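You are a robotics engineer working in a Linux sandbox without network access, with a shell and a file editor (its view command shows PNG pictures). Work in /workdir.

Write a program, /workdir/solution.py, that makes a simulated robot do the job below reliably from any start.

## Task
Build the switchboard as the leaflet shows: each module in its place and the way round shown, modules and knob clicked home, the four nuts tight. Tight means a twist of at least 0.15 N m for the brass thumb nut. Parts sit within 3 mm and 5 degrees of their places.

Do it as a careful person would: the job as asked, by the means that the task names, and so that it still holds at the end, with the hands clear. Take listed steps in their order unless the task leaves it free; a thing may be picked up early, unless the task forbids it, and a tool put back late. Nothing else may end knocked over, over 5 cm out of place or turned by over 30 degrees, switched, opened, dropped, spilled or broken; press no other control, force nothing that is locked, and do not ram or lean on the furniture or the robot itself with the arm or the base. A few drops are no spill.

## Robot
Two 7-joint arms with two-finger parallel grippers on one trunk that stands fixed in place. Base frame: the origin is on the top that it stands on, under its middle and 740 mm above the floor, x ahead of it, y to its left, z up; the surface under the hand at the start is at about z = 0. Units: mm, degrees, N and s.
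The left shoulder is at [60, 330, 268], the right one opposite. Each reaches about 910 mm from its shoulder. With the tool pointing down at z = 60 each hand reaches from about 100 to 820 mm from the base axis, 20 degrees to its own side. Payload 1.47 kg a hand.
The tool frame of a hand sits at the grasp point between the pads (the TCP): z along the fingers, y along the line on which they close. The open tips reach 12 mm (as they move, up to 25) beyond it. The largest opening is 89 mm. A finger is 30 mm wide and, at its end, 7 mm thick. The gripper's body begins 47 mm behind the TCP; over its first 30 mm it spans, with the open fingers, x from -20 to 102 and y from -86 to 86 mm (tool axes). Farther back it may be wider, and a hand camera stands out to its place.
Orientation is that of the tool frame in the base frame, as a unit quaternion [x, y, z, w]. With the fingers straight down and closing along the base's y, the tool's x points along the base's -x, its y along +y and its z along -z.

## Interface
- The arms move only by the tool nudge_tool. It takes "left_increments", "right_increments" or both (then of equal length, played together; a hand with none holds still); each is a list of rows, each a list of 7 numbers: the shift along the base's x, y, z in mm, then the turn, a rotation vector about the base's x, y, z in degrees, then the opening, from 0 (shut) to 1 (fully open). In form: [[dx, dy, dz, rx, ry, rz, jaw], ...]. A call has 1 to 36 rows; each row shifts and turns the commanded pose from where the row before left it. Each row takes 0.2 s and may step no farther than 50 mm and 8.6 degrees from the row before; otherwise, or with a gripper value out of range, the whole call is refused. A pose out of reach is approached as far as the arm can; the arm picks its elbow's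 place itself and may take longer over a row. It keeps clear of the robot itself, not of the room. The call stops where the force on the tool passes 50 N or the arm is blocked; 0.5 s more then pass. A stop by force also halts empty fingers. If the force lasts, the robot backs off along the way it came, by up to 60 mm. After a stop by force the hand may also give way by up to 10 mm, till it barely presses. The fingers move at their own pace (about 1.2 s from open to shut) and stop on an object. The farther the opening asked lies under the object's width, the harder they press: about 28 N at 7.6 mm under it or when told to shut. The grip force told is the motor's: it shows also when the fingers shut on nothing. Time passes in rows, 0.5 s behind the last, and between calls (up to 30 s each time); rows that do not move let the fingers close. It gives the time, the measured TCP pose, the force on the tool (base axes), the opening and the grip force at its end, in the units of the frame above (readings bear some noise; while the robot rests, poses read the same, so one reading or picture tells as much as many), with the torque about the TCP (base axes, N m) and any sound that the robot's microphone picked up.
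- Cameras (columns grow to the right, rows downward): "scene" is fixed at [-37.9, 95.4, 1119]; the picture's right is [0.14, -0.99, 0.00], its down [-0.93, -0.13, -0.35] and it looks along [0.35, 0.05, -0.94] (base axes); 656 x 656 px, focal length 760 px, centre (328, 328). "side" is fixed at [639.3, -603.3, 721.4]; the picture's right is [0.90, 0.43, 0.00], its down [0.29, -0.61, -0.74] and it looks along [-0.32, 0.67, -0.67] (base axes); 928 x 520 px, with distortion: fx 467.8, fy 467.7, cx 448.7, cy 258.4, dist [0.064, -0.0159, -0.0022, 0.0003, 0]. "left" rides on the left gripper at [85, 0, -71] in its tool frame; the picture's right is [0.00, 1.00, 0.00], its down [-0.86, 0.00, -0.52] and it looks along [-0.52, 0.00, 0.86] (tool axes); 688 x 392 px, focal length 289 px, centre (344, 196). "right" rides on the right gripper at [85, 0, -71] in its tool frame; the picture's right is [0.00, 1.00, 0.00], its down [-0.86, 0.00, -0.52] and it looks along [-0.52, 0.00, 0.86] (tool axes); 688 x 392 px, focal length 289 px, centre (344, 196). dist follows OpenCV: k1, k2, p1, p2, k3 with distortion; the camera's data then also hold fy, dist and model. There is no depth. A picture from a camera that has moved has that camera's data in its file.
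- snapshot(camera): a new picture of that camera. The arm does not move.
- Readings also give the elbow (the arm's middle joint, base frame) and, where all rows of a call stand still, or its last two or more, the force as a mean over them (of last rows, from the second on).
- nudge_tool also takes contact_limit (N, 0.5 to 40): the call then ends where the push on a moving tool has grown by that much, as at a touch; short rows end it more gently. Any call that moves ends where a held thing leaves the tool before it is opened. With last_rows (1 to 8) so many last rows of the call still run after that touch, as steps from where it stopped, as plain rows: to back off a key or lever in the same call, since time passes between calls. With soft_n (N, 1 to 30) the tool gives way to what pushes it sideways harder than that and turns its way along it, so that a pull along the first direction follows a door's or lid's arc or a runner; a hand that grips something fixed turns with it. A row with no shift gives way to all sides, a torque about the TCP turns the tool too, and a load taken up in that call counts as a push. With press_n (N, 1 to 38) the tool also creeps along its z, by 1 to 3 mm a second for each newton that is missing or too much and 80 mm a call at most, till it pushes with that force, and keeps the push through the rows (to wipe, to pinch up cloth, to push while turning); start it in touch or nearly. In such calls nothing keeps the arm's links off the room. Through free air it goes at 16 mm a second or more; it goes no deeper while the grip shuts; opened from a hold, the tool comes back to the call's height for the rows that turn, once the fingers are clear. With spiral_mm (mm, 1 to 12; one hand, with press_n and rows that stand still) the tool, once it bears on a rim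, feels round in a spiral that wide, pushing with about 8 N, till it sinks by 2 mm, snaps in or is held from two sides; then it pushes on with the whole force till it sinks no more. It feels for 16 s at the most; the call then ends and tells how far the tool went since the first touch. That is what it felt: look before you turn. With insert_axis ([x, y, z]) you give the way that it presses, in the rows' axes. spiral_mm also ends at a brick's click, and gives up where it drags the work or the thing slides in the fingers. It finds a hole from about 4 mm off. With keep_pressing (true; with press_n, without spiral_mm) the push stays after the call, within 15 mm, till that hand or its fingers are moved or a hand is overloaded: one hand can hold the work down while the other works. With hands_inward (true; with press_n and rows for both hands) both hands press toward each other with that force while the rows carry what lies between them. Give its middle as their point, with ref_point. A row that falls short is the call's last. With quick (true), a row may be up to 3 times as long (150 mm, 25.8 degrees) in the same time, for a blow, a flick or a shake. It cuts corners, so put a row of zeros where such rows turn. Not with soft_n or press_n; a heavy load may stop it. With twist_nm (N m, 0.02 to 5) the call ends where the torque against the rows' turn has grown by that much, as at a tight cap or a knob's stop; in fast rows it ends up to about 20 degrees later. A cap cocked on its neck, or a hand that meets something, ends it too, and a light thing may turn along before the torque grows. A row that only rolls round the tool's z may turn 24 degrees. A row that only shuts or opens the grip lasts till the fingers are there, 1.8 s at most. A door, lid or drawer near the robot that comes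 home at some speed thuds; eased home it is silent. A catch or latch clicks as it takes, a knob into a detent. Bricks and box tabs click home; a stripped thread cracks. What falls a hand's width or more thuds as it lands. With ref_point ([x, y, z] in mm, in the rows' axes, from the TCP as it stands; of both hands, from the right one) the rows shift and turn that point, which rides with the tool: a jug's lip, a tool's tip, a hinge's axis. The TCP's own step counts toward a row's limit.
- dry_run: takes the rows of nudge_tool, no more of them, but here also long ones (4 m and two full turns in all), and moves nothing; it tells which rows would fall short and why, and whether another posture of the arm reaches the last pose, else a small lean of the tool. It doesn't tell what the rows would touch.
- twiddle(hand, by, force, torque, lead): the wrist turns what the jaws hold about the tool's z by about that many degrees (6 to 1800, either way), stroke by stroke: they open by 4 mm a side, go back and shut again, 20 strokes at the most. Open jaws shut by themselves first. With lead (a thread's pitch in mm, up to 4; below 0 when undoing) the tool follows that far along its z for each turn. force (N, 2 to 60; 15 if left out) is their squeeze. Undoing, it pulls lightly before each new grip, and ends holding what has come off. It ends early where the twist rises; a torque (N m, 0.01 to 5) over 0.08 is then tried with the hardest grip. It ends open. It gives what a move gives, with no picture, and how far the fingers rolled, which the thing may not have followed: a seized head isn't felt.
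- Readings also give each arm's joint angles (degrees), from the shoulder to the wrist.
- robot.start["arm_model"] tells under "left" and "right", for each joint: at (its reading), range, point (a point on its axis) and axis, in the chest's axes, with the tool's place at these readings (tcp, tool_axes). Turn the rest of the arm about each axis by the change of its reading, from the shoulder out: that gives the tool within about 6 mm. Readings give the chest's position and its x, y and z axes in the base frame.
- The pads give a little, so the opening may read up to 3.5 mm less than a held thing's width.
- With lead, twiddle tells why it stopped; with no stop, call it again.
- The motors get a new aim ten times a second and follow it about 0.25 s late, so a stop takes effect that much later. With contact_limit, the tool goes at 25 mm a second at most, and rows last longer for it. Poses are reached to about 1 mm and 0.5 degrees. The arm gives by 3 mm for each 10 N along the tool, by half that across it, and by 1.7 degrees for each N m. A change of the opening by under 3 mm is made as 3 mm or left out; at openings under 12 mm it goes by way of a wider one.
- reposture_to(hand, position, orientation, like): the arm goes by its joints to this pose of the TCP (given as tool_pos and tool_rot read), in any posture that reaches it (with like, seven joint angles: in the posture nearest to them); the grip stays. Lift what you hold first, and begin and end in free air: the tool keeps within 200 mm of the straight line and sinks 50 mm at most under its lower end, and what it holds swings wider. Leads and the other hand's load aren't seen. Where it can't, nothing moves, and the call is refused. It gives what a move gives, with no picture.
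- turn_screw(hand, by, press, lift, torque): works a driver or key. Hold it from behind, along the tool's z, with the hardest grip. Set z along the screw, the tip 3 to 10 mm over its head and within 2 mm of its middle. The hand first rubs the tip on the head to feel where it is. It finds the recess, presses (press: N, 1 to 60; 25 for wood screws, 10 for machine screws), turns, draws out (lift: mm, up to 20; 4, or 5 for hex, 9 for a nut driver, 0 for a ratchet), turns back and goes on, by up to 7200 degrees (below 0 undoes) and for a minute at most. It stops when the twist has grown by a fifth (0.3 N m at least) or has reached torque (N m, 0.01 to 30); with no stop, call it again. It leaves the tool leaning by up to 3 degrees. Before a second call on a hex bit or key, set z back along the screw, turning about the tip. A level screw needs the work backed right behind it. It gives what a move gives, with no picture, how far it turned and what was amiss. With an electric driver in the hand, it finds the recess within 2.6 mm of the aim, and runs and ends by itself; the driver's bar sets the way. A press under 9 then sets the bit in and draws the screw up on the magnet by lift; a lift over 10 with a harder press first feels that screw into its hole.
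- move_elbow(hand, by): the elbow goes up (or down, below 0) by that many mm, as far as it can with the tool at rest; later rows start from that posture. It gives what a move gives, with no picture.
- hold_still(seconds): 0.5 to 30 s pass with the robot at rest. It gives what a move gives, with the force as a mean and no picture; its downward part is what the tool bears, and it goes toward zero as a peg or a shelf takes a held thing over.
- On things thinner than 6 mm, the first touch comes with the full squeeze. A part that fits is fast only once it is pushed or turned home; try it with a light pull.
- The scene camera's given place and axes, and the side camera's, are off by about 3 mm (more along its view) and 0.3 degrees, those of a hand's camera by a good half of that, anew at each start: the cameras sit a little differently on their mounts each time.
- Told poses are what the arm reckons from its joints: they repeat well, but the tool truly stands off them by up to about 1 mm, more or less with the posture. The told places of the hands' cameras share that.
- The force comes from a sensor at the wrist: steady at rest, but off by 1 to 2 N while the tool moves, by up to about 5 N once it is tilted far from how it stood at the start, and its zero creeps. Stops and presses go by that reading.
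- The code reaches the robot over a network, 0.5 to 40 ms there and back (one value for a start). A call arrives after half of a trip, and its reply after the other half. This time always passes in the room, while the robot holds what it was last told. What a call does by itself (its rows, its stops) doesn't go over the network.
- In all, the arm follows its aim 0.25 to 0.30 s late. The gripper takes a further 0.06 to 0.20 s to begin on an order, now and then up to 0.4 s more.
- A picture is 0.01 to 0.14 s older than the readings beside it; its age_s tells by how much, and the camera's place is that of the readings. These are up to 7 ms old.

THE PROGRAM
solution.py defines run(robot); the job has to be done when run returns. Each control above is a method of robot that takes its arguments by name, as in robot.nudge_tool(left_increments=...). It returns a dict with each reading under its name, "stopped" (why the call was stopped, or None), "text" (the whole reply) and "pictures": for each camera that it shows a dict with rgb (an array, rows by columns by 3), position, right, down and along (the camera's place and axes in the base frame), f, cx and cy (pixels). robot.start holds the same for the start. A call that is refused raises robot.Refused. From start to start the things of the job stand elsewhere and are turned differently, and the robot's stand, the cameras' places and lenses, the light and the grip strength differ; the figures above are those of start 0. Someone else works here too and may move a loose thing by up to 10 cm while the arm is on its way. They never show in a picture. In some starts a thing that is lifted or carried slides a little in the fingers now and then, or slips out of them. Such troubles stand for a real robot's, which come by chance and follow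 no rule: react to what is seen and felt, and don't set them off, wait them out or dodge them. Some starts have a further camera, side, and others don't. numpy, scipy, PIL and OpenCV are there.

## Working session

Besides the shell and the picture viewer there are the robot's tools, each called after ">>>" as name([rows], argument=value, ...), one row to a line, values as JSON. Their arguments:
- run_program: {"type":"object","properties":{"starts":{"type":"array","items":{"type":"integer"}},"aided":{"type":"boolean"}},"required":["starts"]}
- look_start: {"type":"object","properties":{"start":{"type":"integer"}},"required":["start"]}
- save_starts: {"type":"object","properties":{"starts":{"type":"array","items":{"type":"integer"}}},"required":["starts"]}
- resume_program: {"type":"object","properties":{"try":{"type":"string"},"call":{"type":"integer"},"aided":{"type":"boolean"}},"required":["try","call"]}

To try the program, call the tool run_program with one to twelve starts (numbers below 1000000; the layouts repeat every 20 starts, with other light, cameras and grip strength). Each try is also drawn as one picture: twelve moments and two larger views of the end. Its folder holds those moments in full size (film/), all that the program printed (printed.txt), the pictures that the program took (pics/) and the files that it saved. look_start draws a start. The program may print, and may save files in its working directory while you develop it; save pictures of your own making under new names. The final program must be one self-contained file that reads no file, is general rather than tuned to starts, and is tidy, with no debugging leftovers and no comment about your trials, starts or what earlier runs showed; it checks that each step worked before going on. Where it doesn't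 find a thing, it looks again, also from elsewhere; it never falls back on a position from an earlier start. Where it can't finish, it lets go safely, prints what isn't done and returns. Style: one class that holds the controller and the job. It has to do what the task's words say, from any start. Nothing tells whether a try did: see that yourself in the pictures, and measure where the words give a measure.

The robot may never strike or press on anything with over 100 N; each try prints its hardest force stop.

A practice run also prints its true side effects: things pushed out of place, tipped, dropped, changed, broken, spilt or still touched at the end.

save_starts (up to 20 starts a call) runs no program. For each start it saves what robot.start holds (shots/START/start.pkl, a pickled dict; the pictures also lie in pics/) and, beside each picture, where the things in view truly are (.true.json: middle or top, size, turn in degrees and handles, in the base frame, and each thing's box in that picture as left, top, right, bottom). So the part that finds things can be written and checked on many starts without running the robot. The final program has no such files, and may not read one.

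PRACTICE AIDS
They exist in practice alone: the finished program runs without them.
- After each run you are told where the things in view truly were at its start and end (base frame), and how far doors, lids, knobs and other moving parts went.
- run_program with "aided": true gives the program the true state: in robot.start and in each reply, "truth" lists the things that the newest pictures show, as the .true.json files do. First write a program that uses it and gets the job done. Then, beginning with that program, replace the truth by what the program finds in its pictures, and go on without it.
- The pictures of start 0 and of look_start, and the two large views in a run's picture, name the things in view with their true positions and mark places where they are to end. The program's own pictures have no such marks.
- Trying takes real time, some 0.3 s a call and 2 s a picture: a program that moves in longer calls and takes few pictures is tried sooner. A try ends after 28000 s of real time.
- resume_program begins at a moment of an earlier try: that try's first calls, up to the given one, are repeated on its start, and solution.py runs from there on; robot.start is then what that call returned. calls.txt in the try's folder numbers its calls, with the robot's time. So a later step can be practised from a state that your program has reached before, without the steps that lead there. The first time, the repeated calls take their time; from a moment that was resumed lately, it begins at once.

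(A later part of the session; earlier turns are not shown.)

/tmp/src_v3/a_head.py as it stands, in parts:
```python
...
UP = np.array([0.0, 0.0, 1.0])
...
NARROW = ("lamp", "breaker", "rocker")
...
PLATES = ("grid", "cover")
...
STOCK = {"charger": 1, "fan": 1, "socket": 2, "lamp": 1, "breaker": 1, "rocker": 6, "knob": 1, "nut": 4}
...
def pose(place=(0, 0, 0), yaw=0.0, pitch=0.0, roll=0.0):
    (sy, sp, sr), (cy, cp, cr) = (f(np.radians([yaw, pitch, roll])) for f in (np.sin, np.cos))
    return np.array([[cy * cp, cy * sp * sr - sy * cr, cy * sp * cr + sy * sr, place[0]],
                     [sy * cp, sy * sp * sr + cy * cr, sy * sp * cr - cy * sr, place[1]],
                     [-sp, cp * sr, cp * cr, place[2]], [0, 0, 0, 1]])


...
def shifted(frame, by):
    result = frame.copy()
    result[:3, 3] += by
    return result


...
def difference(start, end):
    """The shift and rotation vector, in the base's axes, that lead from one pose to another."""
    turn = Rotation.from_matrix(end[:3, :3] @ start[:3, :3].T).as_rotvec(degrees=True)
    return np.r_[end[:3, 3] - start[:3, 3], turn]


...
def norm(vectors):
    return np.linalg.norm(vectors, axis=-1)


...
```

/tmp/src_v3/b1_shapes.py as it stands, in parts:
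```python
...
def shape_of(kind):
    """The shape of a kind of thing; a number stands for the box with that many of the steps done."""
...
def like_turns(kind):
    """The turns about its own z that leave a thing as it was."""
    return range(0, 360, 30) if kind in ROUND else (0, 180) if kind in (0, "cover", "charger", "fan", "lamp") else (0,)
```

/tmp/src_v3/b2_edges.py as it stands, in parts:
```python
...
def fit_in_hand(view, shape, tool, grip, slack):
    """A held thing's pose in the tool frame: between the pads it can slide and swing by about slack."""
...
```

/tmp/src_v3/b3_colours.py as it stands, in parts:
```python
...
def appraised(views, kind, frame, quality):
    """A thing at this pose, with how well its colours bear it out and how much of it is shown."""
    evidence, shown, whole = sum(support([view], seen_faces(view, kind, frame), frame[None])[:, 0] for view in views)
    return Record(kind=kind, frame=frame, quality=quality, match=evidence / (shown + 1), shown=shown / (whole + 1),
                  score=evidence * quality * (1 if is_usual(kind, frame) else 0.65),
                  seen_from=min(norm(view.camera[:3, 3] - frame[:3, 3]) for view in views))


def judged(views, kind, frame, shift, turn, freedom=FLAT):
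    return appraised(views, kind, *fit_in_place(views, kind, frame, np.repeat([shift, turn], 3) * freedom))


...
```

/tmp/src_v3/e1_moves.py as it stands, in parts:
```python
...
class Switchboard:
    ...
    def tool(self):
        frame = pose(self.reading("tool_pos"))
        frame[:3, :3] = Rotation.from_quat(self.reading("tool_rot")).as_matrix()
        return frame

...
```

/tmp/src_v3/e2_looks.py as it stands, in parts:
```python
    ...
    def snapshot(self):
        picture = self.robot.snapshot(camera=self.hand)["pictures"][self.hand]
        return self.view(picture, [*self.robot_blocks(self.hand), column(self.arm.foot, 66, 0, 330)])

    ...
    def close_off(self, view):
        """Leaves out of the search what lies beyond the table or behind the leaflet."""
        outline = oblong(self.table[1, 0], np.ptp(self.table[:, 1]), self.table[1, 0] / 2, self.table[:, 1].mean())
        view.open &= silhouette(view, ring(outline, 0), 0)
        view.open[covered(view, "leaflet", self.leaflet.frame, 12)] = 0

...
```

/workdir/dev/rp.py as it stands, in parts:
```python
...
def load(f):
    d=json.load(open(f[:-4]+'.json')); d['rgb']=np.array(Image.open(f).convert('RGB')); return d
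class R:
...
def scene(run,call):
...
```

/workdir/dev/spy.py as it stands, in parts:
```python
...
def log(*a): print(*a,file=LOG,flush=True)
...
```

```bash
cd /workdir/dev; cat > t22.py <<'E'
"""identity margins at the hover and in the hand"""
from rp import *
from multiprocessing import Pool
cv2.setNumThreads(1)
def cases(run):
    L=open(f'/workdir/runs/{run}/log.txt').read().split('\n'); out=[]
    for i,l in enumerate(L):
        if l.startswith('STEP') and l.split()[2] in WIDE+NARROW:
            j=next((k for k in range(i+1,len(L)) if L[k].startswith('STEP')),len(L)); B=L[i:j]
            if not any(b.startswith('  move') and ' fit ' in b for b in B) or any('SETBACK' in b for b in B): continue
            B=B[next(k for k,b in enumerate(B) if b.startswith('  move')):]
            sn=[int(b.split()[0][1:]) for b in B if b.endswith(' snapshot')]
            out.append((run,l.split()[2],sn[0],sn[1]))
    return out
def hyps(kind):
    for k in (WIDE if kind in WIDE else NARROW):
        for y in range(0,360,90 if kind in WIDE else 180):
            if not (y>=180 and 180 in like_turns(k)): yield k,y
def one(c):
    run,kind,a,b=c
    s,pic=scene(run,a); v=s.snapshot(); s.close_off(v); T=s.tool()
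    s2,pic=scene(run,b); v2=s2.snapshot()
    fr=shifted(T,UP*-80)@s2.held.grip
    t=judged([v],kind,fr,3,6); R={h:judged([v],h[0],t.frame@pose(yaw=h[1]),1,1.5) for h in hyps(kind)}
    def line(R):
        tr=R[kind,0]; o=max((h for h in R if h!=(kind,0)),key=lambda h:R[h].score*R[h].quality); f=R[o]
        return f"q {tr.quality:.2f} m {tr.match:.2f} | {o[0][:3]}{o[1]:3d} q {f.quality:.2f} m {f.match:.2f} ratio {f.score*f.quality/(tr.score*tr.quality):.2f}"
    T=s2.tool(); g=max((fit_in_hand(v2,shape_of(kind),T,shifted(s2.held.grip,(0,0,z)),2) for z in (0,4)),key=lambda f:f[1])[0]
    R2={}
    for h in hyps(kind):
        gg,q=fit_in_hand(v2,shape_of(h[0]),T,g@pose(yaw=h[1]),.4); R2[h]=appraised([v2],h[0],T@gg,q)
    return f"{kind[:3]} {run[9:]:>2}:{a:<4} {line(R)} || {line(R2)}"
if __name__=='__main__':
    C=sorted((c for n in sys.argv[1:] for c in cases(n)),key=lambda c:c[1])
    for r in Pool(2).imap(one,C): print(r)
E
OMP_NUM_THREADS=1 python3 t22.py 023_start{0,1,3,4,7,9,11,13} > /tmp/t22.txt; grep -v "^roc\|^lam\|^bre" /tmp/t22.txt; awk '/^roc|^lam|^bre/' /tmp/t22.txt | sed -E 's/.* ratio ([-0-9.]+) \|\|.* ratio (.*)/\1\/\2/' | tr '\n' ' '
```

```text
cha  0:121  q 0.77 m 0.89 | soc180 q 0.52 m 0.61 ratio 0.31 || q 0.64 m 0.66 | soc  0 q 0.44 m 0.52 ratio 0.37
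cha  1:199  q 0.75 m 0.67 | soc180 q 0.51 m 0.71 ratio 0.49 || q 0.73 m 0.40 | soc  0 q 0.50 m 0.45 ratio 0.54
cha  3:66   q 0.67 m 0.85 | soc180 q 0.45 m 0.60 ratio 0.31 || q 0.62 m 0.51 | soc  0 q 0.38 m 0.77 ratio 0.57
cha  4:176  q 0.63 m 0.84 | cha 90 q 0.47 m 0.80 ratio 0.53 || q 0.52 m 0.26 | soc  0 q 0.35 m 0.40 ratio 0.70
cha  7:100  q 0.79 m 0.77 | soc180 q 0.53 m 0.61 ratio 0.36 || q 0.71 m 0.52 | soc  0 q 0.49 m 0.41 ratio 0.38
cha  9:62   q 0.67 m 0.90 | cha 90 q 0.40 m 0.83 ratio 0.31 || q 0.49 m 0.49 | soc  0 q 0.36 m 0.47 ratio 0.51
cha 11:154  q 0.77 m 0.83 | soc  0 q 0.52 m 0.61 ratio 0.34 || q 0.70 m 0.56 | soc  0 q 0.46 m 0.40 ratio 0.31
cha 13:96   q 0.52 m 0.67 | soc180 q 0.36 m 0.75 ratio 0.53 || q 0.58 m 0.54 | soc  0 q 0.40 m 0.46 ratio 0.40
fan  0:150  q 0.59 m 0.84 | fan 90 q 0.44 m 0.85 ratio 0.53 || q 0.54 m 0.72 | fan 90 q 0.37 m 0.72 ratio 0.46
fan  1:259  q 0.69 m 0.91 | fan 90 q 0.49 m 0.94 ratio 0.51 || q 0.67 m 0.61 | fan 90 q 0.39 m 0.60 ratio 0.34
fan  3:103  q 0.67 m 0.86 | fan 90 q 0.48 m 0.87 ratio 0.51 || q 0.69 m 0.47 | fan 90 q 0.42 m 0.47 ratio 0.37
fan  4:205  q 0.57 m 0.85 | fan 90 q 0.53 m 0.87 ratio 0.86 || q 0.53 m 0.60 | fan 90 q 0.37 m 0.60 ratio 0.47
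fan  7:127  q 0.74 m 0.79 | fan 90 q 0.54 m 0.79 ratio 0.53 || q 0.65 m 0.62 | fan 90 q 0.43 m 0.64 ratio 0.43
fan  9:89   q 0.60 m 0.92 | fan 90 q 0.55 m 0.92 ratio 0.84 || q 0.60 m 0.65 | fan 90 q 0.38 m 0.63 ratio 0.39
fan 11:179  q 0.72 m 0.93 | fan 90 q 0.51 m 0.93 ratio 0.49 || q 0.71 m 0.68 | fan 90 q 0.48 m 0.69 ratio 0.44
fan 13:124  q 0.59 m 0.91 | fan 90 q 0.46 m 0.92 ratio 0.59 || q 0.62 m 0.76 | fan 90 q 0.43 m 0.75 ratio 0.48
soc  0:185  q 0.78 m 0.90 | soc180 q 0.58 m 0.82 ratio 0.50 || q 0.72 m 0.68 | soc180 q 0.48 m 0.62 ratio 0.41
soc  0:212  q 0.76 m 0.89 | soc180 q 0.52 m 0.84 ratio 0.45 || q 0.75 m 0.70 | soc180 q 0.46 m 0.65 ratio 0.34
soc  1:284  q 0.81 m 0.89 | soc180 q 0.54 m 0.84 ratio 0.42 || q 0.83 m 0.54 | soc180 q 0.50 m 0.48 ratio 0.33
soc  1:352  q 0.65 m 0.83 | soc180 q 0.45 m 0.78 ratio 0.45 || q 0.77 m 0.57 | soc180 q 0.50 m 0.52 ratio 0.39
soc  3:128  q 0.73 m 0.51 | soc180 q 0.53 m 0.44 ratio 0.44 || q 0.77 m 0.64 | soc180 q 0.47 m 0.58 ratio 0.33
soc  3:156  q 0.83 m 0.47 | soc180 q 0.59 m 0.42 ratio 0.46 || q 0.72 m 0.86 | soc180 q 0.43 m 0.81 ratio 0.33
soc  4:231  q 0.68 m 0.83 | soc180 q 0.53 m 0.76 ratio 0.56 || q 0.69 m 0.41 | soc180 q 0.37 m 0.38 ratio 0.27
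soc  4:260  q 0.61 m 0.82 | soc180 q 0.43 m 0.76 ratio 0.46 || q 0.74 m 0.73 | soc180 q 0.44 m 0.68 ratio 0.33
soc  7:151  q 0.78 m 0.88 | soc180 q 0.52 m 0.81 ratio 0.42 || q 0.79 m 0.54 | soc180 q 0.48 m 0.51 ratio 0.34
soc  7:178  q 0.76 m 0.89 | soc180 q 0.50 m 0.83 ratio 0.40 || q 0.74 m 0.63 | soc180 q 0.44 m 0.60 ratio 0.34
soc  9:115  q 0.62 m 0.87 | soc180 q 0.48 m 0.79 ratio 0.55 || q 0.67 m 0.63 | soc180 q 0.48 m 0.60 ratio 0.48
soc  9:145  q 0.75 m 0.81 | soc180 q 0.49 m 0.74 ratio 0.39 || q 0.72 m 0.67 | soc180 q 0.47 m 0.61 ratio 0.38
soc 11:204  q 0.80 m 0.83 | soc180 q 0.55 m 0.74 ratio 0.42 || q 0.81 m 0.68 | soc180 q 0.49 m 0.61 ratio 0.33
soc 11:234  q 0.77 m 0.78 | soc180 q 0.50 m 0.69 ratio 0.37 || q 0.76 m 0.66 | soc180 q 0.48 m 0.60 ratio 0.35
soc 13:152  q 0.73 m 0.76 | soc180 q 0.51 m 0.71 ratio 0.45 || q 0.69 m 0.66 | soc180 q 0.42 m 0.59 ratio 0.34
soc 13:200  q 0.67 m 0.82 | soc180 q 0.46 m 0.74 ratio 0.42 || q 0.64 m 0.67 | soc180 q 0.43 m 0.61 ratio 0.41
0.48/0.54 0.48/0.38 0.45/0.89 0.43/0.23 0.43/0.42 0.47/0.26 0.47/0.37 0.48/0.37 -0.02/0.06 -0.05/0.02 -0.05/-0.01 -0.03/0.08 -0.02/0.02 -0.05/0.01 -0.03/0.03 -0.02/0.04 0.71/0.72 0.67/0.43 0.73/0.59 0.66/0.50 0.68/0.42 0.68/0.50 0.69/0.63 0.66/0.68 0.67/0.79 0.63/0.72 0.67/0.52 0.69/0.81 0.67/0.57 0.65/0.54 0.63/0.58 0.64/0.67 0.72/0.55 0.65/0.56 0.71/0.60 0.68/0.85 0.62/0.75 0.65/0.51 0.72/0.58 0.78/0.95 0.66/0.41 0.66/0.61 0.70/0.72 0.69/0.47 0.68/0.72 0.79/0.66 0.69/0.62 0.67/0.49 0.65/0.94 0.67/0.54 0.68/0.59 0.76/2.43 0.70/0.53 0.70/0.49 0.72/0.52 0.69/0.47 0.68/0.42 0.71/0.54 0.66/0.51 0.65/0.45 0.67/0.49 
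```

```bash
cd /workdir/dev; cat t19.py; cat grips.py; grep -n "grip" ../runs/023_start4/log.txt | tail -8; grep -A6 "#459 snap" ../runs/023_start0/log.txt | grep grip;  grep -A6 "#488 snap" ../runs/023_start11/log.txt | grep grip
```

```text
from rp import *
ims=[]
for a in sys.argv[1:]:
    run,call=a.split(':'); s,pic=scene('023_start'+run,int(call)); v=s.snapshot()
    if s.held:
        S=shape_of(s.held.kind); T=s.tool()
        for sl in (0.4,3,7,14):
            g,q=fit_in_hand(v,S,T,s.held.grip,sl); print(a,sl,difference(s.held.grip,g).round(1),round(q,2),round(appraised([v],s.held.kind,T@g,q).match,2))
        s.check_grip(v); it=[(S,T@s.held.grip)]; c=(344,250)
    else:
        p=min(s.loose,key=lambda t:norm(centre(t)[:2]-s.tool()[:2,3])); p=identified([v],p); print(show(p)); it=[(shape_of(p.kind),p.frame)]; c=project(v,apply(inverse(v.camera),centre(p))).astype(int)
    for i in ([],it): ims.append(draw(v,i,scale=3,gamma=1)[(c[1]-50)*3:(c[1]+50)*3,(c[0]-70)*3:(c[0]+70)*3])
sheet(ims,4)
import sys,re,glob,numpy as np
from sol import *
out={}
for f in sorted(glob.glob(f'/workdir/runs/{sys.argv[1]}_start*/log.txt')):
    txt=open(f).read(); run=f.split('/')[-2]
    for blk in txt.split('\nSTEP ')[1:]:
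        n,kind=blk.split()[:2]; L=blk.split('\n')
        if ' fit from' not in blk or kind=='nut': continue
        for i,l in enumerate(L):
            if l.startswith('    grip') and 'err' in l:
                g=np.array([float(x) for x in l.split()[1:7]]); e=np.array([float(x) for x in l.split('err')[1].split()[:3]]); tilt=l.split()[-1]
                p=[float(x) for x in [m for m in L[:i] if ' F ' in m][-1].split(' F ')[0].split()[-6:]]; Rt=tool_pose(p[:3],*p[3:])[:3,:3]
                b=[m for m in L[:i] if re.match(r'    \d+ at',m)]
                be=np.array([float(x) for x in b[-1].split('err')[1].split()[:3]])*[1,1,0] if b else np.zeros(3)
                et=Rt.T@e; rel=Rt.T@(e-be); call=[m for m in L[:i] if 'snapshot' in m][-1].split()[0][1:]
                out.setdefault(kind,[]).append((run,call,g,et,rel,tilt)); break
for k,v in out.items():
    rel=np.array([x[4] for x in v]); nom=np.array([x[4]-x[2][:3] for x in v])
    print(k,len(v),'fit rel err med/mad',np.median(rel,0),np.median(abs(rel-np.median(rel,0)),0)*1.5,' nominal',np.median(nom,0),np.median(abs(nom-np.median(nom,0)),0)*1.5)
    for (run,call,g,et,r,tilt),m in zip(v,nom):
        if abs(r).max()>2.2 or abs(m).max()>2.2: print('    ',run,call,'fit',g[[0,1,2,4]],'relerr',r.round(1),'nominal err',m.round(1),'tilt',tilt)
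871:    grip 0.6 -0.6 1.2 0.1 1.5 0.0 part z -17.3 -0.6 31.7 err -1.4 -1.2 1.2 yaw -0.1 tilt 0
890:    grip -0.2 0.5 0.5 -0.1 -0.1 0.2 part z -0.2 0.5 44.9 err -0.6 -1.1 0.1 yaw 0.1 tilt 0
932:    grip 0.3 0.4 0.5 -0.0 0.2 -0.0 part z 0.3 0.4 30.3 err -0.9 -1.5 -0.8 yaw 157.7 tilt 0
966:    grip -0.7 0.8 0.5 -0.1 0.2 0.0 part z -29.7 0.8 25.7 err -0.7 -0.7 -0.1 yaw 179.5 tilt 0
996:    grip -0.2 0.9 -0.1 0.1 0.1 0.0 part z -0.2 0.9 35.8 no truth
1058:    grip -0.5 1.1 -0.5 -0.1 0.2 -0.0 part z -0.5 1.1 35.4 no truth
1121:    grip -4.6 0.3 1.4 -0.1 -0.2 -0.0 part z -4.6 0.3 37.3 no truth
1181:    grip 0.2 0.7 0.4 -0.1 -0.1 0.0 part z 0.2 0.7 36.3 no truth
    grip -1.3 0.2 -8.1 0.1 -6.6 -0.1 part z -1.3 0.2 36.3 err 0.6 0.1 12.5 yaw 0.2 tilt 1
    grip -1.2 0.0 -8.2 0.1 -6.3 -0.1 part z -1.2 0.0 36.2 err -0.4 -1.5 12.1 yaw -0.0 tilt 7
    grip -5.8 -0.1 -0.9 -0.1 -3.9 0.1 part z -5.8 -0.1 43.6 err -1.8 -6.4 1.1 yaw -0.1 tilt 0
```

```bash
cd /workdir/dev; cat > t23.py <<'E'
"""in-hand fits from many starts"""
from rp import *
from multiprocessing import Pool
cv2.setNumThreads(1)
def cases(run):
    L=open(f'/workdir/runs/{run}/log.txt').read().split('\n'); out=[]; last=None; step=None
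    for l in L:
        if l.startswith('STEP'): step=0
        if l.endswith(' snapshot'): last=int(l.split()[0][1:])
        if l.startswith('    grip') and step==0:
            step=1; out.append((run,last,np.array([float(x) for x in l.split()[1:7]]),np.array([float(x) for x in l.split('err')[1].split()[:3]]) if 'err' in l else None))
    return out
def one(c):
    run,call,g,e=c; s,pic=scene(run,call); v=s.snapshot()
    if not s.held: return None
    T=s.tool(); k=s.held.kind; nom=s.held.grip; fits=[]
    for x,z,sl in [(0,0,.4),(0,0,3),(0,0,7),(0,0,14)]+[(x,z,2.5) for x in(-5,0,5) for z in (0,5,10)]:
        gg,q=fit_in_hand(v,shape_of(k),T,shifted(nom,(x,0,z)),sl); fits.append((difference(nom,gg),q,appraised([v],k,T@gg,q).match))
    return run,call,k,g,e,T,nom,fits
if __name__=='__main__':
    C=[c for n in sys.argv[1:] for c in cases(n)]
    R=[r for r in Pool(2).imap(one,C) if r]; pickle.dump(R,open('/tmp/t23.pkl','wb')); print(len(R))
E
time OMP_NUM_THREADS=1 python3 t23.py 023_start{0,1,3,4,7,9,11,13}
cat > t24.py <<'E'
from sol import *
R=pickle.load(open('/tmp/t23.pkl','rb'))
for run,call,k,g,e,T,nom,fits in R:
    def sc(f):
        d,q,m=f; move=norm(d[:3])+.3*abs(d[4]); up=max(0,(T[:3,:3]@d[:3])[2])
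        return q+.5*m-.12*np.tanh(move/3)-.02*up
    b=max(fits,key=sc)
    if norm(b[0][:3]-g[:3])>1.2 or norm(b[0][:3])>2.5:
        en=None if e is None else (e+T[:3,:3]@(b[0][:3]-g[:3])).round(1)
        print(run[9:],call,k,'old',g[[0,1,2,4]],e,'new',b[0][[0,1,2,4]].round(1),en,f'q {b[1]:.2f} m {b[2]:.2f} nominal q {fits[0][1]:.2f} m {fits[0][2]:.2f}')
for k in (*STOCK,*PLATES): 
    a=np.array([max(r[7],key=lambda f:f[1])[1:] for r in R if r[2]==k]); print(k,len(a),np.percentile(a,[0,10,50],axis=0).T.round(2).tolist())
E
python3 t24.py
```

```text
307
0 89 grid old [ 1.1 -0.   4.8  0.1] [-0.4  0.6  0.2] new [ 1.1 -0.   4.8  0.1] [-0.5  0.6  0.2] q 0.72 m 0.89 nominal q 0.17 m 0.69
0 320 breaker old [-0.3  0.   0.2 -0.4] [-0.4  0.1  0.5] new [-1.6  0.1  2.2 -0. ] [-0.8 -1.1 -1.5] q 0.64 m 0.95 nominal q 0.59 m 0.91
0 459 rocker old [-1.3  0.2 -8.1 -6.6] [ 0.6  0.1 12.5] new [0.1 0.2 4.6 0.6] [ 1.1  1.4 -0.2] q 0.49 m 0.49 nominal q 0.09 m 0.41
0 543 rocker old [-0.2  0.2 -0.3  1.1] [-0.   0.  -0.8] new [ 8.2 -0.5  3.6  0.5] [-6.9  3.2  4.5] q 0.49 m 0.17 nominal q 0.12 m -0.18
0 619 rocker old [-0.5 -0.8  0.1 -0.2] [1.6 1.6 1. ] new [-1.2 -0.7  1.2  0.2] [ 1.8  2.3 -0.1] q 0.70 m 0.61 nominal q 0.67 m 0.62
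0 749 knob old [-0.4 -1.2 -0.3 -0. ] [ 0.6  0.2 -0.2] new [-1.5 -1.3  0.6 -0. ] [ 0.5  1.3 -1.1] q 0.37 m 0.91 nominal q 0.32 m 0.91
1 265 fan old [0.9 0.8 2.9 0.7] [ 1.  -0.3 -0.1] new [0.9 0.8 2.9 0.7] [ 1.  -0.3 -0.1] q 0.67 m 0.61 nominal q 0.13 m 0.52
1 327 nut old [ 1.3 -0.8  0.7  1.3] [0.8 0.4 0.1] new [ 2.7 -0.6  0.1  2.5] [ 0.6 -1.   0.8] q 0.18 m 0.07 nominal q 0.10 m 0.07
1 344 socket old [ 0.1  1.  -1.   0.8] [ 0.6 -0.2  0.8] new [0.2 1.1 2.5 6.4] [ 0.7  2.9 -0.9] q 0.79 m 0.84 nominal q 0.72 m 0.83
1 396 lamp old [ 0.6 -0.9  1.2  0.4] [-1.7 -1.2 -1.3] new [0.4 1.2 1.3 0.3] [ 0.  -2.4 -1.4] q 0.68 m 0.88 nominal q 0.59 m 0.87
1 424 lamp old [0.  0.7 4.5 0.2] [-0.4 -0.6 -0.9] new [0.1 0.7 4.5 0.2] [-0.3 -0.6 -0.9] q 0.69 m 0.86 nominal q 0.13 m 0.71
1 916 nut old [-0.2  0.7 -0.   0.1] None new [-1.   0.7  0.9  0.4] None q 0.79 m 0.63 nominal q 0.74 m 0.62
1 1181 nut old [-0.6  1.4 -0.3 -0.1] None new [-1.6  1.4  0.6 -0.5] None q 0.82 m 0.73 nominal q 0.75 m 0.72
3 54 grid old [-2.5 -0.4  0.   0.1] [-0.6  1.2 -0.4] new [-2.5 -0.4  0.   0.1] [-0.6  1.2 -0.4] q 0.72 m 0.85 nominal q 0.55 m 0.77
3 109 fan old [-2.  -0.3 -0.5 -0.2] [-0.5  0.6 -0.2] new [-2.7 -0.4  0.7  0.2] [-1.1  0.8 -1.4] q 0.69 m 0.47 nominal q 0.60 m 0.47
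3 134 socket old [-0.6 -0.3  4.3 -1.3] [-1.3  0.5  0.6] new [-0.6 -0.3  4.3 -1.3] [-1.3  0.5  0.6] q 0.77 m 0.64 nominal q 0.09 m 0.54
3 192 lamp old [-3.8 -0.4  5.7  1.5] [-1.5  1.2 -1.7] new [-3.6 -0.4  5.6  1.5] [-1.5  1.2 -1.5] q 0.74 m 0.75 nominal q 0.27 m 0.70
3 206 lamp old [-3.9 -0.3  1.8  0.5] [-1.7  1.4 -1.3] new [-3.9 -0.4  1.8  0.5] [-1.7  1.5 -1.3] q 0.67 m 0.60 nominal q 0.28 m 0.61
3 255 breaker old [-0.6 -0.4  0.2 -0.1] [-0.6  1.2  0.7] new [-1.5 -0.4  1.8  0.6] [-1.5  1.4 -0.9] q 0.64 m 0.16 nominal q 0.55 m 0.14
3 372 rocker old [-0.5 -0.4  0.3 -0.4] [-1.1  1.4  0.6] new [-1.2 -0.3  1.4 -0.2] [-1.8  1.5 -0.5] q 0.71 m 0.70 nominal q 0.68 m 0.70
3 483 rocker old [-2.5 -0.3 -0.2 -0.4] [-0.6  0.4 -0.4] new [-2.6 -0.3 -0.  -0.3] [-0.7  0.4 -0.6] q 0.83 m 0.72 nominal q 0.16 m 0.64
3 518 rocker old [ 0.1 -1.5  1.4 -0.8] [-1.1  0.5 -0.4] new [-0.4 -1.3  2.8 -4. ] [-1.2 -0.  -1.8] q 0.54 m 0.67 nominal q 0.45 m 0.69
3 548 rocker old [-1.7 -0.7 -0.7 -0.5] [-0.5  0.6  2. ] new [-3.2 -0.4  1.7  0.3] [-2.   0.7 -0.4] q 0.81 m 0.47 nominal q 0.68 m 0.47
3 601 rocker old [-0.5  0.7  0.1  1.1] [-1.   0.6  1.4] new [-1.6  0.9  1.1  1.1] [-1.2  0.3 -0.1] q 0.85 m 0.88 nominal q 0.77 m 0.88
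3 656 knob old [ 0.  -0.9  0.4  0.2] [-0.6  0.6  0.6] new [-1.  -0.8  1.6  0.1] [-1.6  0.2 -0.6] q 0.57 m 0.97 nominal q 0.49 m 0.96
3 819 cover old [-0.  0. -0. -0.] [-0.5  2.6 12.7] new [-10.2  -0.5  14.6 -14.2] [-1.  -1.3 -4.6] q 0.13 m 0.23 nominal q 0.06 m 0.15
3 833 cover old [-0.  0. -0.  0.] [-0.4  2.4 11.3] new [ -5.1   1.   -1.2 -20.4] [ 0.6 -2.8 10.5] q 0.27 m 0.23 nominal q 0.07 m 0.14
4 154 grid old [ 2.7  0.4 -0.4 -0. ] [-0.6 -0.3 -0.5] new [ 2.7  0.4 -0.4 -0. ] [-0.6 -0.3 -0.5] q 0.58 m 0.85 nominal q 0.42 m 0.77
4 486 rocker old [-0.4  0.2  0.4 -0.6] [ 0.2 -0.8  0.5] new [-1.7  0.5  2.6  0.1] [-0.3  0.5 -1.7] q 0.69 m 0.44 nominal q 0.55 m 0.45
4 695 rocker old [-0.2  0.5  0.5 -0.1] [-0.6 -1.1  0.1] new [-1.2  0.6  2.1  0.5] [-0.8 -0.1 -1.5] q 0.70 m 0.35 nominal q 0.59 m 0.35
4 899 nut old [-4.6  0.3  1.4 -0.2] None new [-4.5  0.3  1.3 -0.2] None q 0.64 m 0.56 nominal q 0.12 m 0.41
4 954 nut old [ 0.2  0.7  0.4 -0.1] None new [-1.   0.7  1.7 -0.4] None q 0.70 m 0.76 nominal q 0.63 m 0.76
7 46 knob old [-3.2  1.3  2.5  0.2] [ 2.3  2.7 -2.5] new [-3.1  1.3  2.5  0.2] [ 2.3  2.6 -2.5] q 0.58 m 0.81 nominal q 0.32 m 0.76
7 230 lamp old [0.5 0.3 0.4 0.6] [ 0.8  1.4 -0.5] new [-0.3  0.3  2.   1.6] [ 1.4  1.9 -2.1] q 0.64 m 0.60 nominal q 0.56 m 0.58
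7 282 breaker old [-0.1  0.6  0.1  0.6] [ 1.   1.2 -0.1] new [-1.3  0.6  2.4  2.3] [ 1.9  2.  -2.4] q 0.63 m 0.55 nominal q 0.52 m 0.54
7 380 rocker old [-1.2  0.8 -0.2 -0.1] [ 0.7  1.1 -0.1] new [-1.9  0.9  0.8  0.2] [ 1.2  1.7 -1.1] q 0.80 m 0.57 nominal q 0.72 m 0.57
7 418 rocker old [0.4 0.9 0.9 0.7] [ 0.8 -0.6  0.3] new [-0.7  1.   1.8  0.7] [ 1.  -0.4 -1.1] q 0.85 m 0.85 nominal q 0.79 m 0.85
7 442 rocker old [-1.   0.5 -0.2  0.1] [ 0.6  1.2 -0. ] new [-2.   0.7  1.2  0.7] [ 1.2  2.  -1.4] q 0.84 m 0.50 nominal q 0.72 m 0.48
7 519 rocker old [-2.6  0.4  1.8  0.3] [ 0.9  2.2 -1.4] new [-2.6  0.4  1.8  0.3] [ 0.9  2.2 -1.4] q 0.82 m 0.53 nominal q 0.66 m 0.48
7 533 rocker old [-0.7 -0.   0.3 -0.3] [0.9 0.9 0.6] new [-1.5 -0.   1.5  0.2] [ 1.5  1.5 -0.6] q 0.82 m 0.54 nominal q 0.73 m 0.53
7 547 rocker old [-1.6  0.3 -0.3 -0.5] [0.4 0.7 0.3] new [-2.5  0.4  1.2  0.2] [ 1.   1.4 -1.2] q 0.80 m 0.57 nominal q 0.68 m 0.54
7 561 rocker old [-1.8  0.7 -0.2 -1.1] [ 0.3  1.5 -0.1] new [-2.3  0.7  0.9  0.6] [ 0.6  1.8 -1.2] q 0.81 m 0.56 nominal q 0.71 m 0.55
7 575 rocker old [-2.   0.4 -0.2 -1.6] [0.1 1.9 0.3] new [-2.6  0.4  0.8  0.2] [ 0.5  2.3 -0.7] q 0.80 m 0.56 nominal q 0.71 m 0.56
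7 589 rocker old [-3.6  0.4  0.8 -0.1] [ 1.7  2.6 -1.5] new [-3.5  0.4  0.8 -0.1] [ 1.7  2.6 -1.5] q 0.81 m 0.53 nominal q 0.16 m 0.33
7 603 rocker old [-2.2  0.6 -0.4 -1.3] [ 0.5  1.1 -0.5] new [-2.8  0.6  0.6 -0. ] [ 0.9  1.5 -1.5] q 0.78 m 0.57 nominal q 0.70 m 0.54
7 617 rocker old [-1.6 -0.1 -0.3 -0.6] [1.1 0.9 0.1] new [-2.3 -0.1  0.8  0. ] [ 1.6  1.4 -1. ] q 0.81 m 0.54 nominal q 0.73 m 0.53
7 631 rocker old [-2.1  1.1 -0.3 -1.5] [0.7 1.3 0.8] new [-2.9  1.1  1.1  0.4] [ 1.2  1.8 -0.6] q 0.78 m 0.54 nominal q 0.68 m 0.52
7 645 rocker old [-3.4  0.3  1.5 -0.5] [ 1.8  1.7 -0.7] new [-3.3  0.4  1.6 -0.3] [ 1.7  1.7 -0.8] q 0.77 m 0.52 nominal q 0.62 m 0.49
7 659 rocker old [-4.2  0.5  0.9 -0.3] [ 1.   2.7 -1.1] new [-4.2  0.4  0.8 -0.4] [ 1.   2.7 -1. ] q 0.83 m 0.53 nominal q 0.16 m 0.26
7 673 rocker old [-1.9  0.3 -0.2 -1.3] [0.5 1.  0.5] new [-2.6  0.3  1.1  0.3] [ 1.   1.5 -0.8] q 0.78 m 0.53 nominal q 0.68 m 0.52
7 687 rocker old [-3.   0.2  1.7 -0. ] [ 1.4  2.2 -1.7] new [-3.   0.1  1.7 -0.1] [ 1.4  2.1 -1.7] q 0.81 m 0.54 nominal q 0.64 m 0.51
7 701 rocker old [-1.7  0.1  0.1 -1.4] [0.3 1.2 0.1] new [-2.5  0.1  1.6  0.5] [ 0.9  1.8 -1.4] q 0.78 m 0.54 nominal q 0.68 m 0.53
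7 715 rocker old [-1.8  0.3 -0.3 -0.9] [0.6 0.9 0.6] new [-3.   0.5  1.2 -0.6] [ 1.3  1.8 -0.9] q 0.82 m 0.50 nominal q 0.68 m 0.48
7 729 rocker old [-1.8  0.2 -0.3 -0.8] [0.2 1.1 0.5] new [-2.7  0.2  0.9 -0.1] [ 0.9  1.7 -0.7] q 0.75 m 0.54 nominal q 0.65 m 0.53
7 743 rocker old [-1.3  0.2 -0.1 -0.6] [0.9 1.5 0.1] new [-2.3  0.3  1.3 -0. ] [ 1.6  2.2 -1.3] q 0.81 m 0.53 nominal q 0.70 m 0.50
7 757 rocker old [-1.7  0.3 -0.2 -0.9] [0.7 1.2 0.8] new [-2.7  0.5  1.3 -0.4] [ 1.3  2.1 -0.7] q 0.81 m 0.55 nominal q 0.68 m 0.53
7 771 rocker old [-2.2  0.4 -0.3 -1.6] [0.  1.4 0.7] new [-3.   0.4  0.9 -0.7] [ 0.6  2.  -0.5] q 0.74 m 0.57 nominal q 0.66 m 0.55
9 95 fan old [-2.4 -1.2  1.8 -0.4] [-0.9 -0.  -1.8] new [-2.3 -1.2  1.8 -0.4] [-0.8  0.1 -1.8] q 0.60 m 0.65 nominal q 0.45 m 0.64
9 396 rocker old [ 1.3 -1.4  0.8  0.3] [-0.8 -0.2 -0.5] new [ 2.6 -1.4  0.2  1.7] [-0.4  1.1  0.1] q 0.59 m 0.62 nominal q 0.54 m 0.61
9 445 rocker old [-0.3 -0.9  0.4 -0.1] [-1.   0.8  0.3] new [-1.8 -0.6  2.7  0.6] [-1.1 -0.7 -2. ] q 0.70 m 0.51 nominal q 0.57 m 0.50
9 479 rocker old [0.  0.7 0.4 1.8] [-0.3  2.   2.8] new [-2.2  1.   2.5  1.9] [-0.6  1.3 -0.2] q 0.78 m 0.65 nominal q 0.66 m 0.66
9 530 rocker old [0.9 1.2 2.4 4.9] [-0.4  0.6  0.6] new [0.9 1.1 2.4 4.9] [-0.4  0.5  0.6] q 0.84 m 0.78 nominal q 0.51 m 0.74
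9 769 nut old [ 0.4  1.3  0.6 -0.1] None new [-0.5  1.4  1.9  0.3] None q 0.69 m 0.30 nominal q 0.60 m 0.30
9 831 nut old [ 0.  -1.   0.2  0.2] None new [-1.  -1.   1.2  0.4] None q 0.73 m 0.50 nominal q 0.67 m 0.51
9 887 nut old [ 0.5 -0.9  0.6  0.1] None new [-0.6 -0.9  1.9  0.7] None q 0.74 m 0.53 nominal q 0.63 m 0.52
9 901 nut old [ 0.9 -1.   1.  -0. ] None new [ 0.1 -1.   2.1  0.3] None q 0.75 m 0.52 nominal q 0.66 m 0.52
9 915 nut old [-0.3 -1.  -0.1  0.2] None new [-1.2 -1.1  1.   0.8] None q 0.74 m 0.53 nominal q 0.65 m 0.53
9 929 nut old [-0.1 -1.   0.   0.2] None new [-1.1 -1.1  1.2  0.6] None q 0.73 m 0.53 nominal q 0.66 m 0.52
9 957 nut old [-0.  -1.1  0.1  0.2] None new [-0.8 -1.1  1.3  1.1] None q 0.72 m 0.50 nominal q 0.63 m 0.50
9 971 nut old [-0.4 -1.1 -0.2  0.1] None new [-1.5 -1.1  0.9  0.2] None q 0.74 m 0.51 nominal q 0.67 m 0.51
9 985 nut old [ 0.5 -1.4  0.6 -0. ] None new [-0.8 -1.4  2.2  0.2] None q 0.75 m 0.52 nominal q 0.63 m 0.53
9 999 nut old [-0.3 -1.3 -0.1  0.2] None new [-1.6 -1.3  1.3  0.6] None q 0.75 m 0.51 nominal q 0.65 m 0.52
9 1055 nut old [-0.1 -0.8 -0.   0.3] None new [-1.  -0.8  1.1  1. ] None q 0.74 m 0.53 nominal q 0.65 m 0.52
11 70 grid old [-2.9 -0.7  0.7 -0.3] [ 0.6 -1.7 -0.2] new [-2.9 -0.7  0.7 -0.2] [ 0.6 -1.7 -0.2] q 0.76 m 0.92 nominal q 0.51 m 0.86
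11 84 grid old [-2.9 -0.6  0.4 -0.2] [ 0.7 -1.4  0.2] new [-2.9 -0.6  0.4 -0.2] [ 0.7 -1.4  0.2] q 0.75 m 0.92 nominal q 0.51 m 0.85
11 98 grid old [-3.  -0.6  1.  -0.1] [ 0.2 -1.4  0.2] new [-3.  -0.6  1.  -0.1] [ 0.2 -1.4  0.2] q 0.75 m 0.92 nominal q 0.49 m 0.86
11 112 grid old [-2.8 -0.6  0.9 -0.6] [ 0.3 -1.3  0.3] new [-2.8 -0.6  0.9 -0.6] [ 0.3 -1.3  0.3] q 0.74 m 0.92 nominal q 0.49 m 0.87
11 126 grid old [-3.1 -0.7  1.1 -0.4] [ 1.  -0.9 -0.3] new [-3.  -0.7  1.1 -0.3] [ 1.  -1.  -0.3] q 0.76 m 0.92 nominal q 0.50 m 0.86
11 140 grid old [-3.1 -0.4  0.3 -0.6] [ 0.5 -1.3  0.7] new [-3.1 -0.5  0.3 -0.6] [ 0.5 -1.3  0.7] q 0.75 m 0.92 nominal q 0.55 m 0.85
11 185 fan old [ 3.2 -0.8  0.6 -0.1] [ 0.6 -0.9 -0.1] new [ 3.2 -0.7  0.6 -0.1] [ 0.5 -0.9 -0.1] q 0.71 m 0.68 nominal q 0.09 m 0.58
11 283 lamp old [ 4.3 -0.3  0.8  3.1] [-0.2  1.6 -0.8] new [ 2.3 -0.4  1.5  0.3] [-0.7 -0.3 -1.5] q 0.57 m 0.83 nominal q 0.14 m 0.63
11 321 breaker old [-0.7 -0.9  0.   0.7] [ 1.5 -0.8  3. ] new [-2.4 -1.   1.5  0.4] [ 1.6 -1.2  0.8] q 0.85 m 0.45 nominal q 0.73 m 0.46
11 370 rocker old [ 1.2 -0.7  3.4  1.1] [-0.7  2.4  1.4] new [ 1.5 -0.7  3.1  1.2] [-0.7  2.3  1.8] q 0.79 m 0.48 nominal q 0.23 m 0.33
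11 384 rocker old [-3.4 -0.9  0.8  0.2] [ 0.8 -0.8  0.1] new [-3.4 -0.9  0.8  0.1] [ 0.8 -0.8  0.1] q 0.84 m 0.40 nominal q 0.36 m 0.35
11 472 rocker old [-0.4 -0.6  3.8  1. ] [-0.7  1.6  1.3] new [-0.2 -0.6  3.6  1. ] [-0.7  1.5  1.5] q 0.82 m 0.42 nominal q 0.20 m 0.28
11 488 rocker old [-5.8 -0.1 -0.9 -3.9] [-1.8 -6.4  1.1] new [ 3.1 -0.3  1.1  0.6] [-0.1  2.4 -0.9] q 0.61 m 0.51 nominal q 0.09 m 0.41
11 514 rocker old [-7.5  0.4  0.5  1. ] [ 0.5  1.9 -0.4] new [-7.5  0.4  0.5  0.9] [ 0.5  1.9 -0.4] q 0.72 m 0.48 nominal q 0.30 m 0.36
11 612 rocker old [-3.6 -0.8  0.8  0.8] [ 1.6 -0.6 -0.1] new [-3.4 -0.8  0.7  0.9] [ 1.6 -0.8 -0. ] q 0.78 m 0.59 nominal q 0.15 m 0.47
11 707 rocker old [-1.2 -0.6 -0.2 -0.2] [ 0.9 -2.   1.3] new [-2.6 -0.3  1.4 -0.2] [ 0.9 -0.6 -0.3] q 0.77 m 0.56 nominal q 0.67 m 0.56
13 55 knob old [-0.3  0.2  0.1  0.1] [0.1 1.2 0. ] new [-2.   0.1  1.6 -1. ] [ 1.   2.6 -1.5] q 0.62 m 0.95 nominal q 0.51 m 0.91
13 251 lamp old [-0.3  0.1  0.2 -0.1] [0.7 0.8 0.4] new [-1.2  0.1  1.8  0.6] [ 0.4 -0.1 -1.2] q 0.60 m 0.87 nominal q 0.53 m 0.86
13 553 rocker old [-1.2 -0.4 -0.4 -0.2] [1.  0.6 0.3] new [-2.1 -0.3  0.8  0.3] [ 1.2  1.5 -0.9] q 0.80 m 0.47 nominal q 0.75 m 0.47
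charger 7 [[0.5, 0.51, 0.62], [0.26, 0.4, 0.53]]
fan 9 [[0.53, 0.53, 0.62], [0.47, 0.58, 0.65]]
socket 20 [[0.51, 0.67, 0.74], [0.41, 0.53, 0.65]]
lamp 17 [[0.52, 0.57, 0.69], [0.59, 0.67, 0.82]]
breaker 17 [[0.54, 0.57, 0.7], [0.11, 0.16, 0.47]]
rocker 121 [[0.48, 0.63, 0.8], [0.08, 0.44, 0.58]]
knob 9 [[0.37, 0.37, 0.57], [0.69, 0.78, 0.95]]
nut 70 [[0.08, 0.66, 0.71], [0.05, 0.39, 0.5]]
grid 23 [[0.57, 0.58, 0.72], [0.84, 0.84, 0.85]]
cover 14 [[0.15, 0.2, 0.26], [-0.51, -0.48, 0.07]]
real	0m52.163s
user	1m37.804s
sys	0m2.818s
```

```bash
cd /workdir/dev; python3 t19.py 0:543 0:459 11:488 4:899 >/dev/null; cd ..; grep -B14 "#543 snap" runs/023_start0/log.txt | grep -v nudge | cut -c1-140
```

```text
  #534 snapshot
    rocker at 505.3 404.9 9.0 59.9 -83.7 0.0 q 0.62 m 0.87 from 395 err -1.6 1.2 -0.3 yaw -0.1 tilt 83
    rocker at 437.4 520.1 9.0 84.0 -83.7 0.0 q 0.66 m 0.88 from 314 err -1.3 1.3 -0.3 yaw 0.0 tilt 83
    rocker at 450.8 709.4 9.0 167.6 83.7 0.0 q 0.71 m 0.89 from 295 err -0.7 0.8 -0.3 yaw -0.4 tilt 83
  move left cost 2.66 put from 423 716 30 -12 -24 0 to 435 668 31 -30 60 0
  #536 719s repos l 422.6 715.9 109.6 -12.4 -23.7 0.0 F -0.3 -0.4 -0.3 T 0.07 -0.06 0.01 w 58.0 g 0.0    
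  #537 snapshot
    rocker at 451.1 708.3 9.0 167.6 83.7 0.0 q 0.74 m 0.85 from 193 err -0.4 -0.3 -0.3 yaw -0.4 tilt 83
  #542 729s repos l 435.3 668.5 111.0 -30.0 59.8 0.1 F 0.0 -1.3 -0.4 T 0.11 0.02 -0.16 w 44.9 g 27.1    
  #543 snapshot
```

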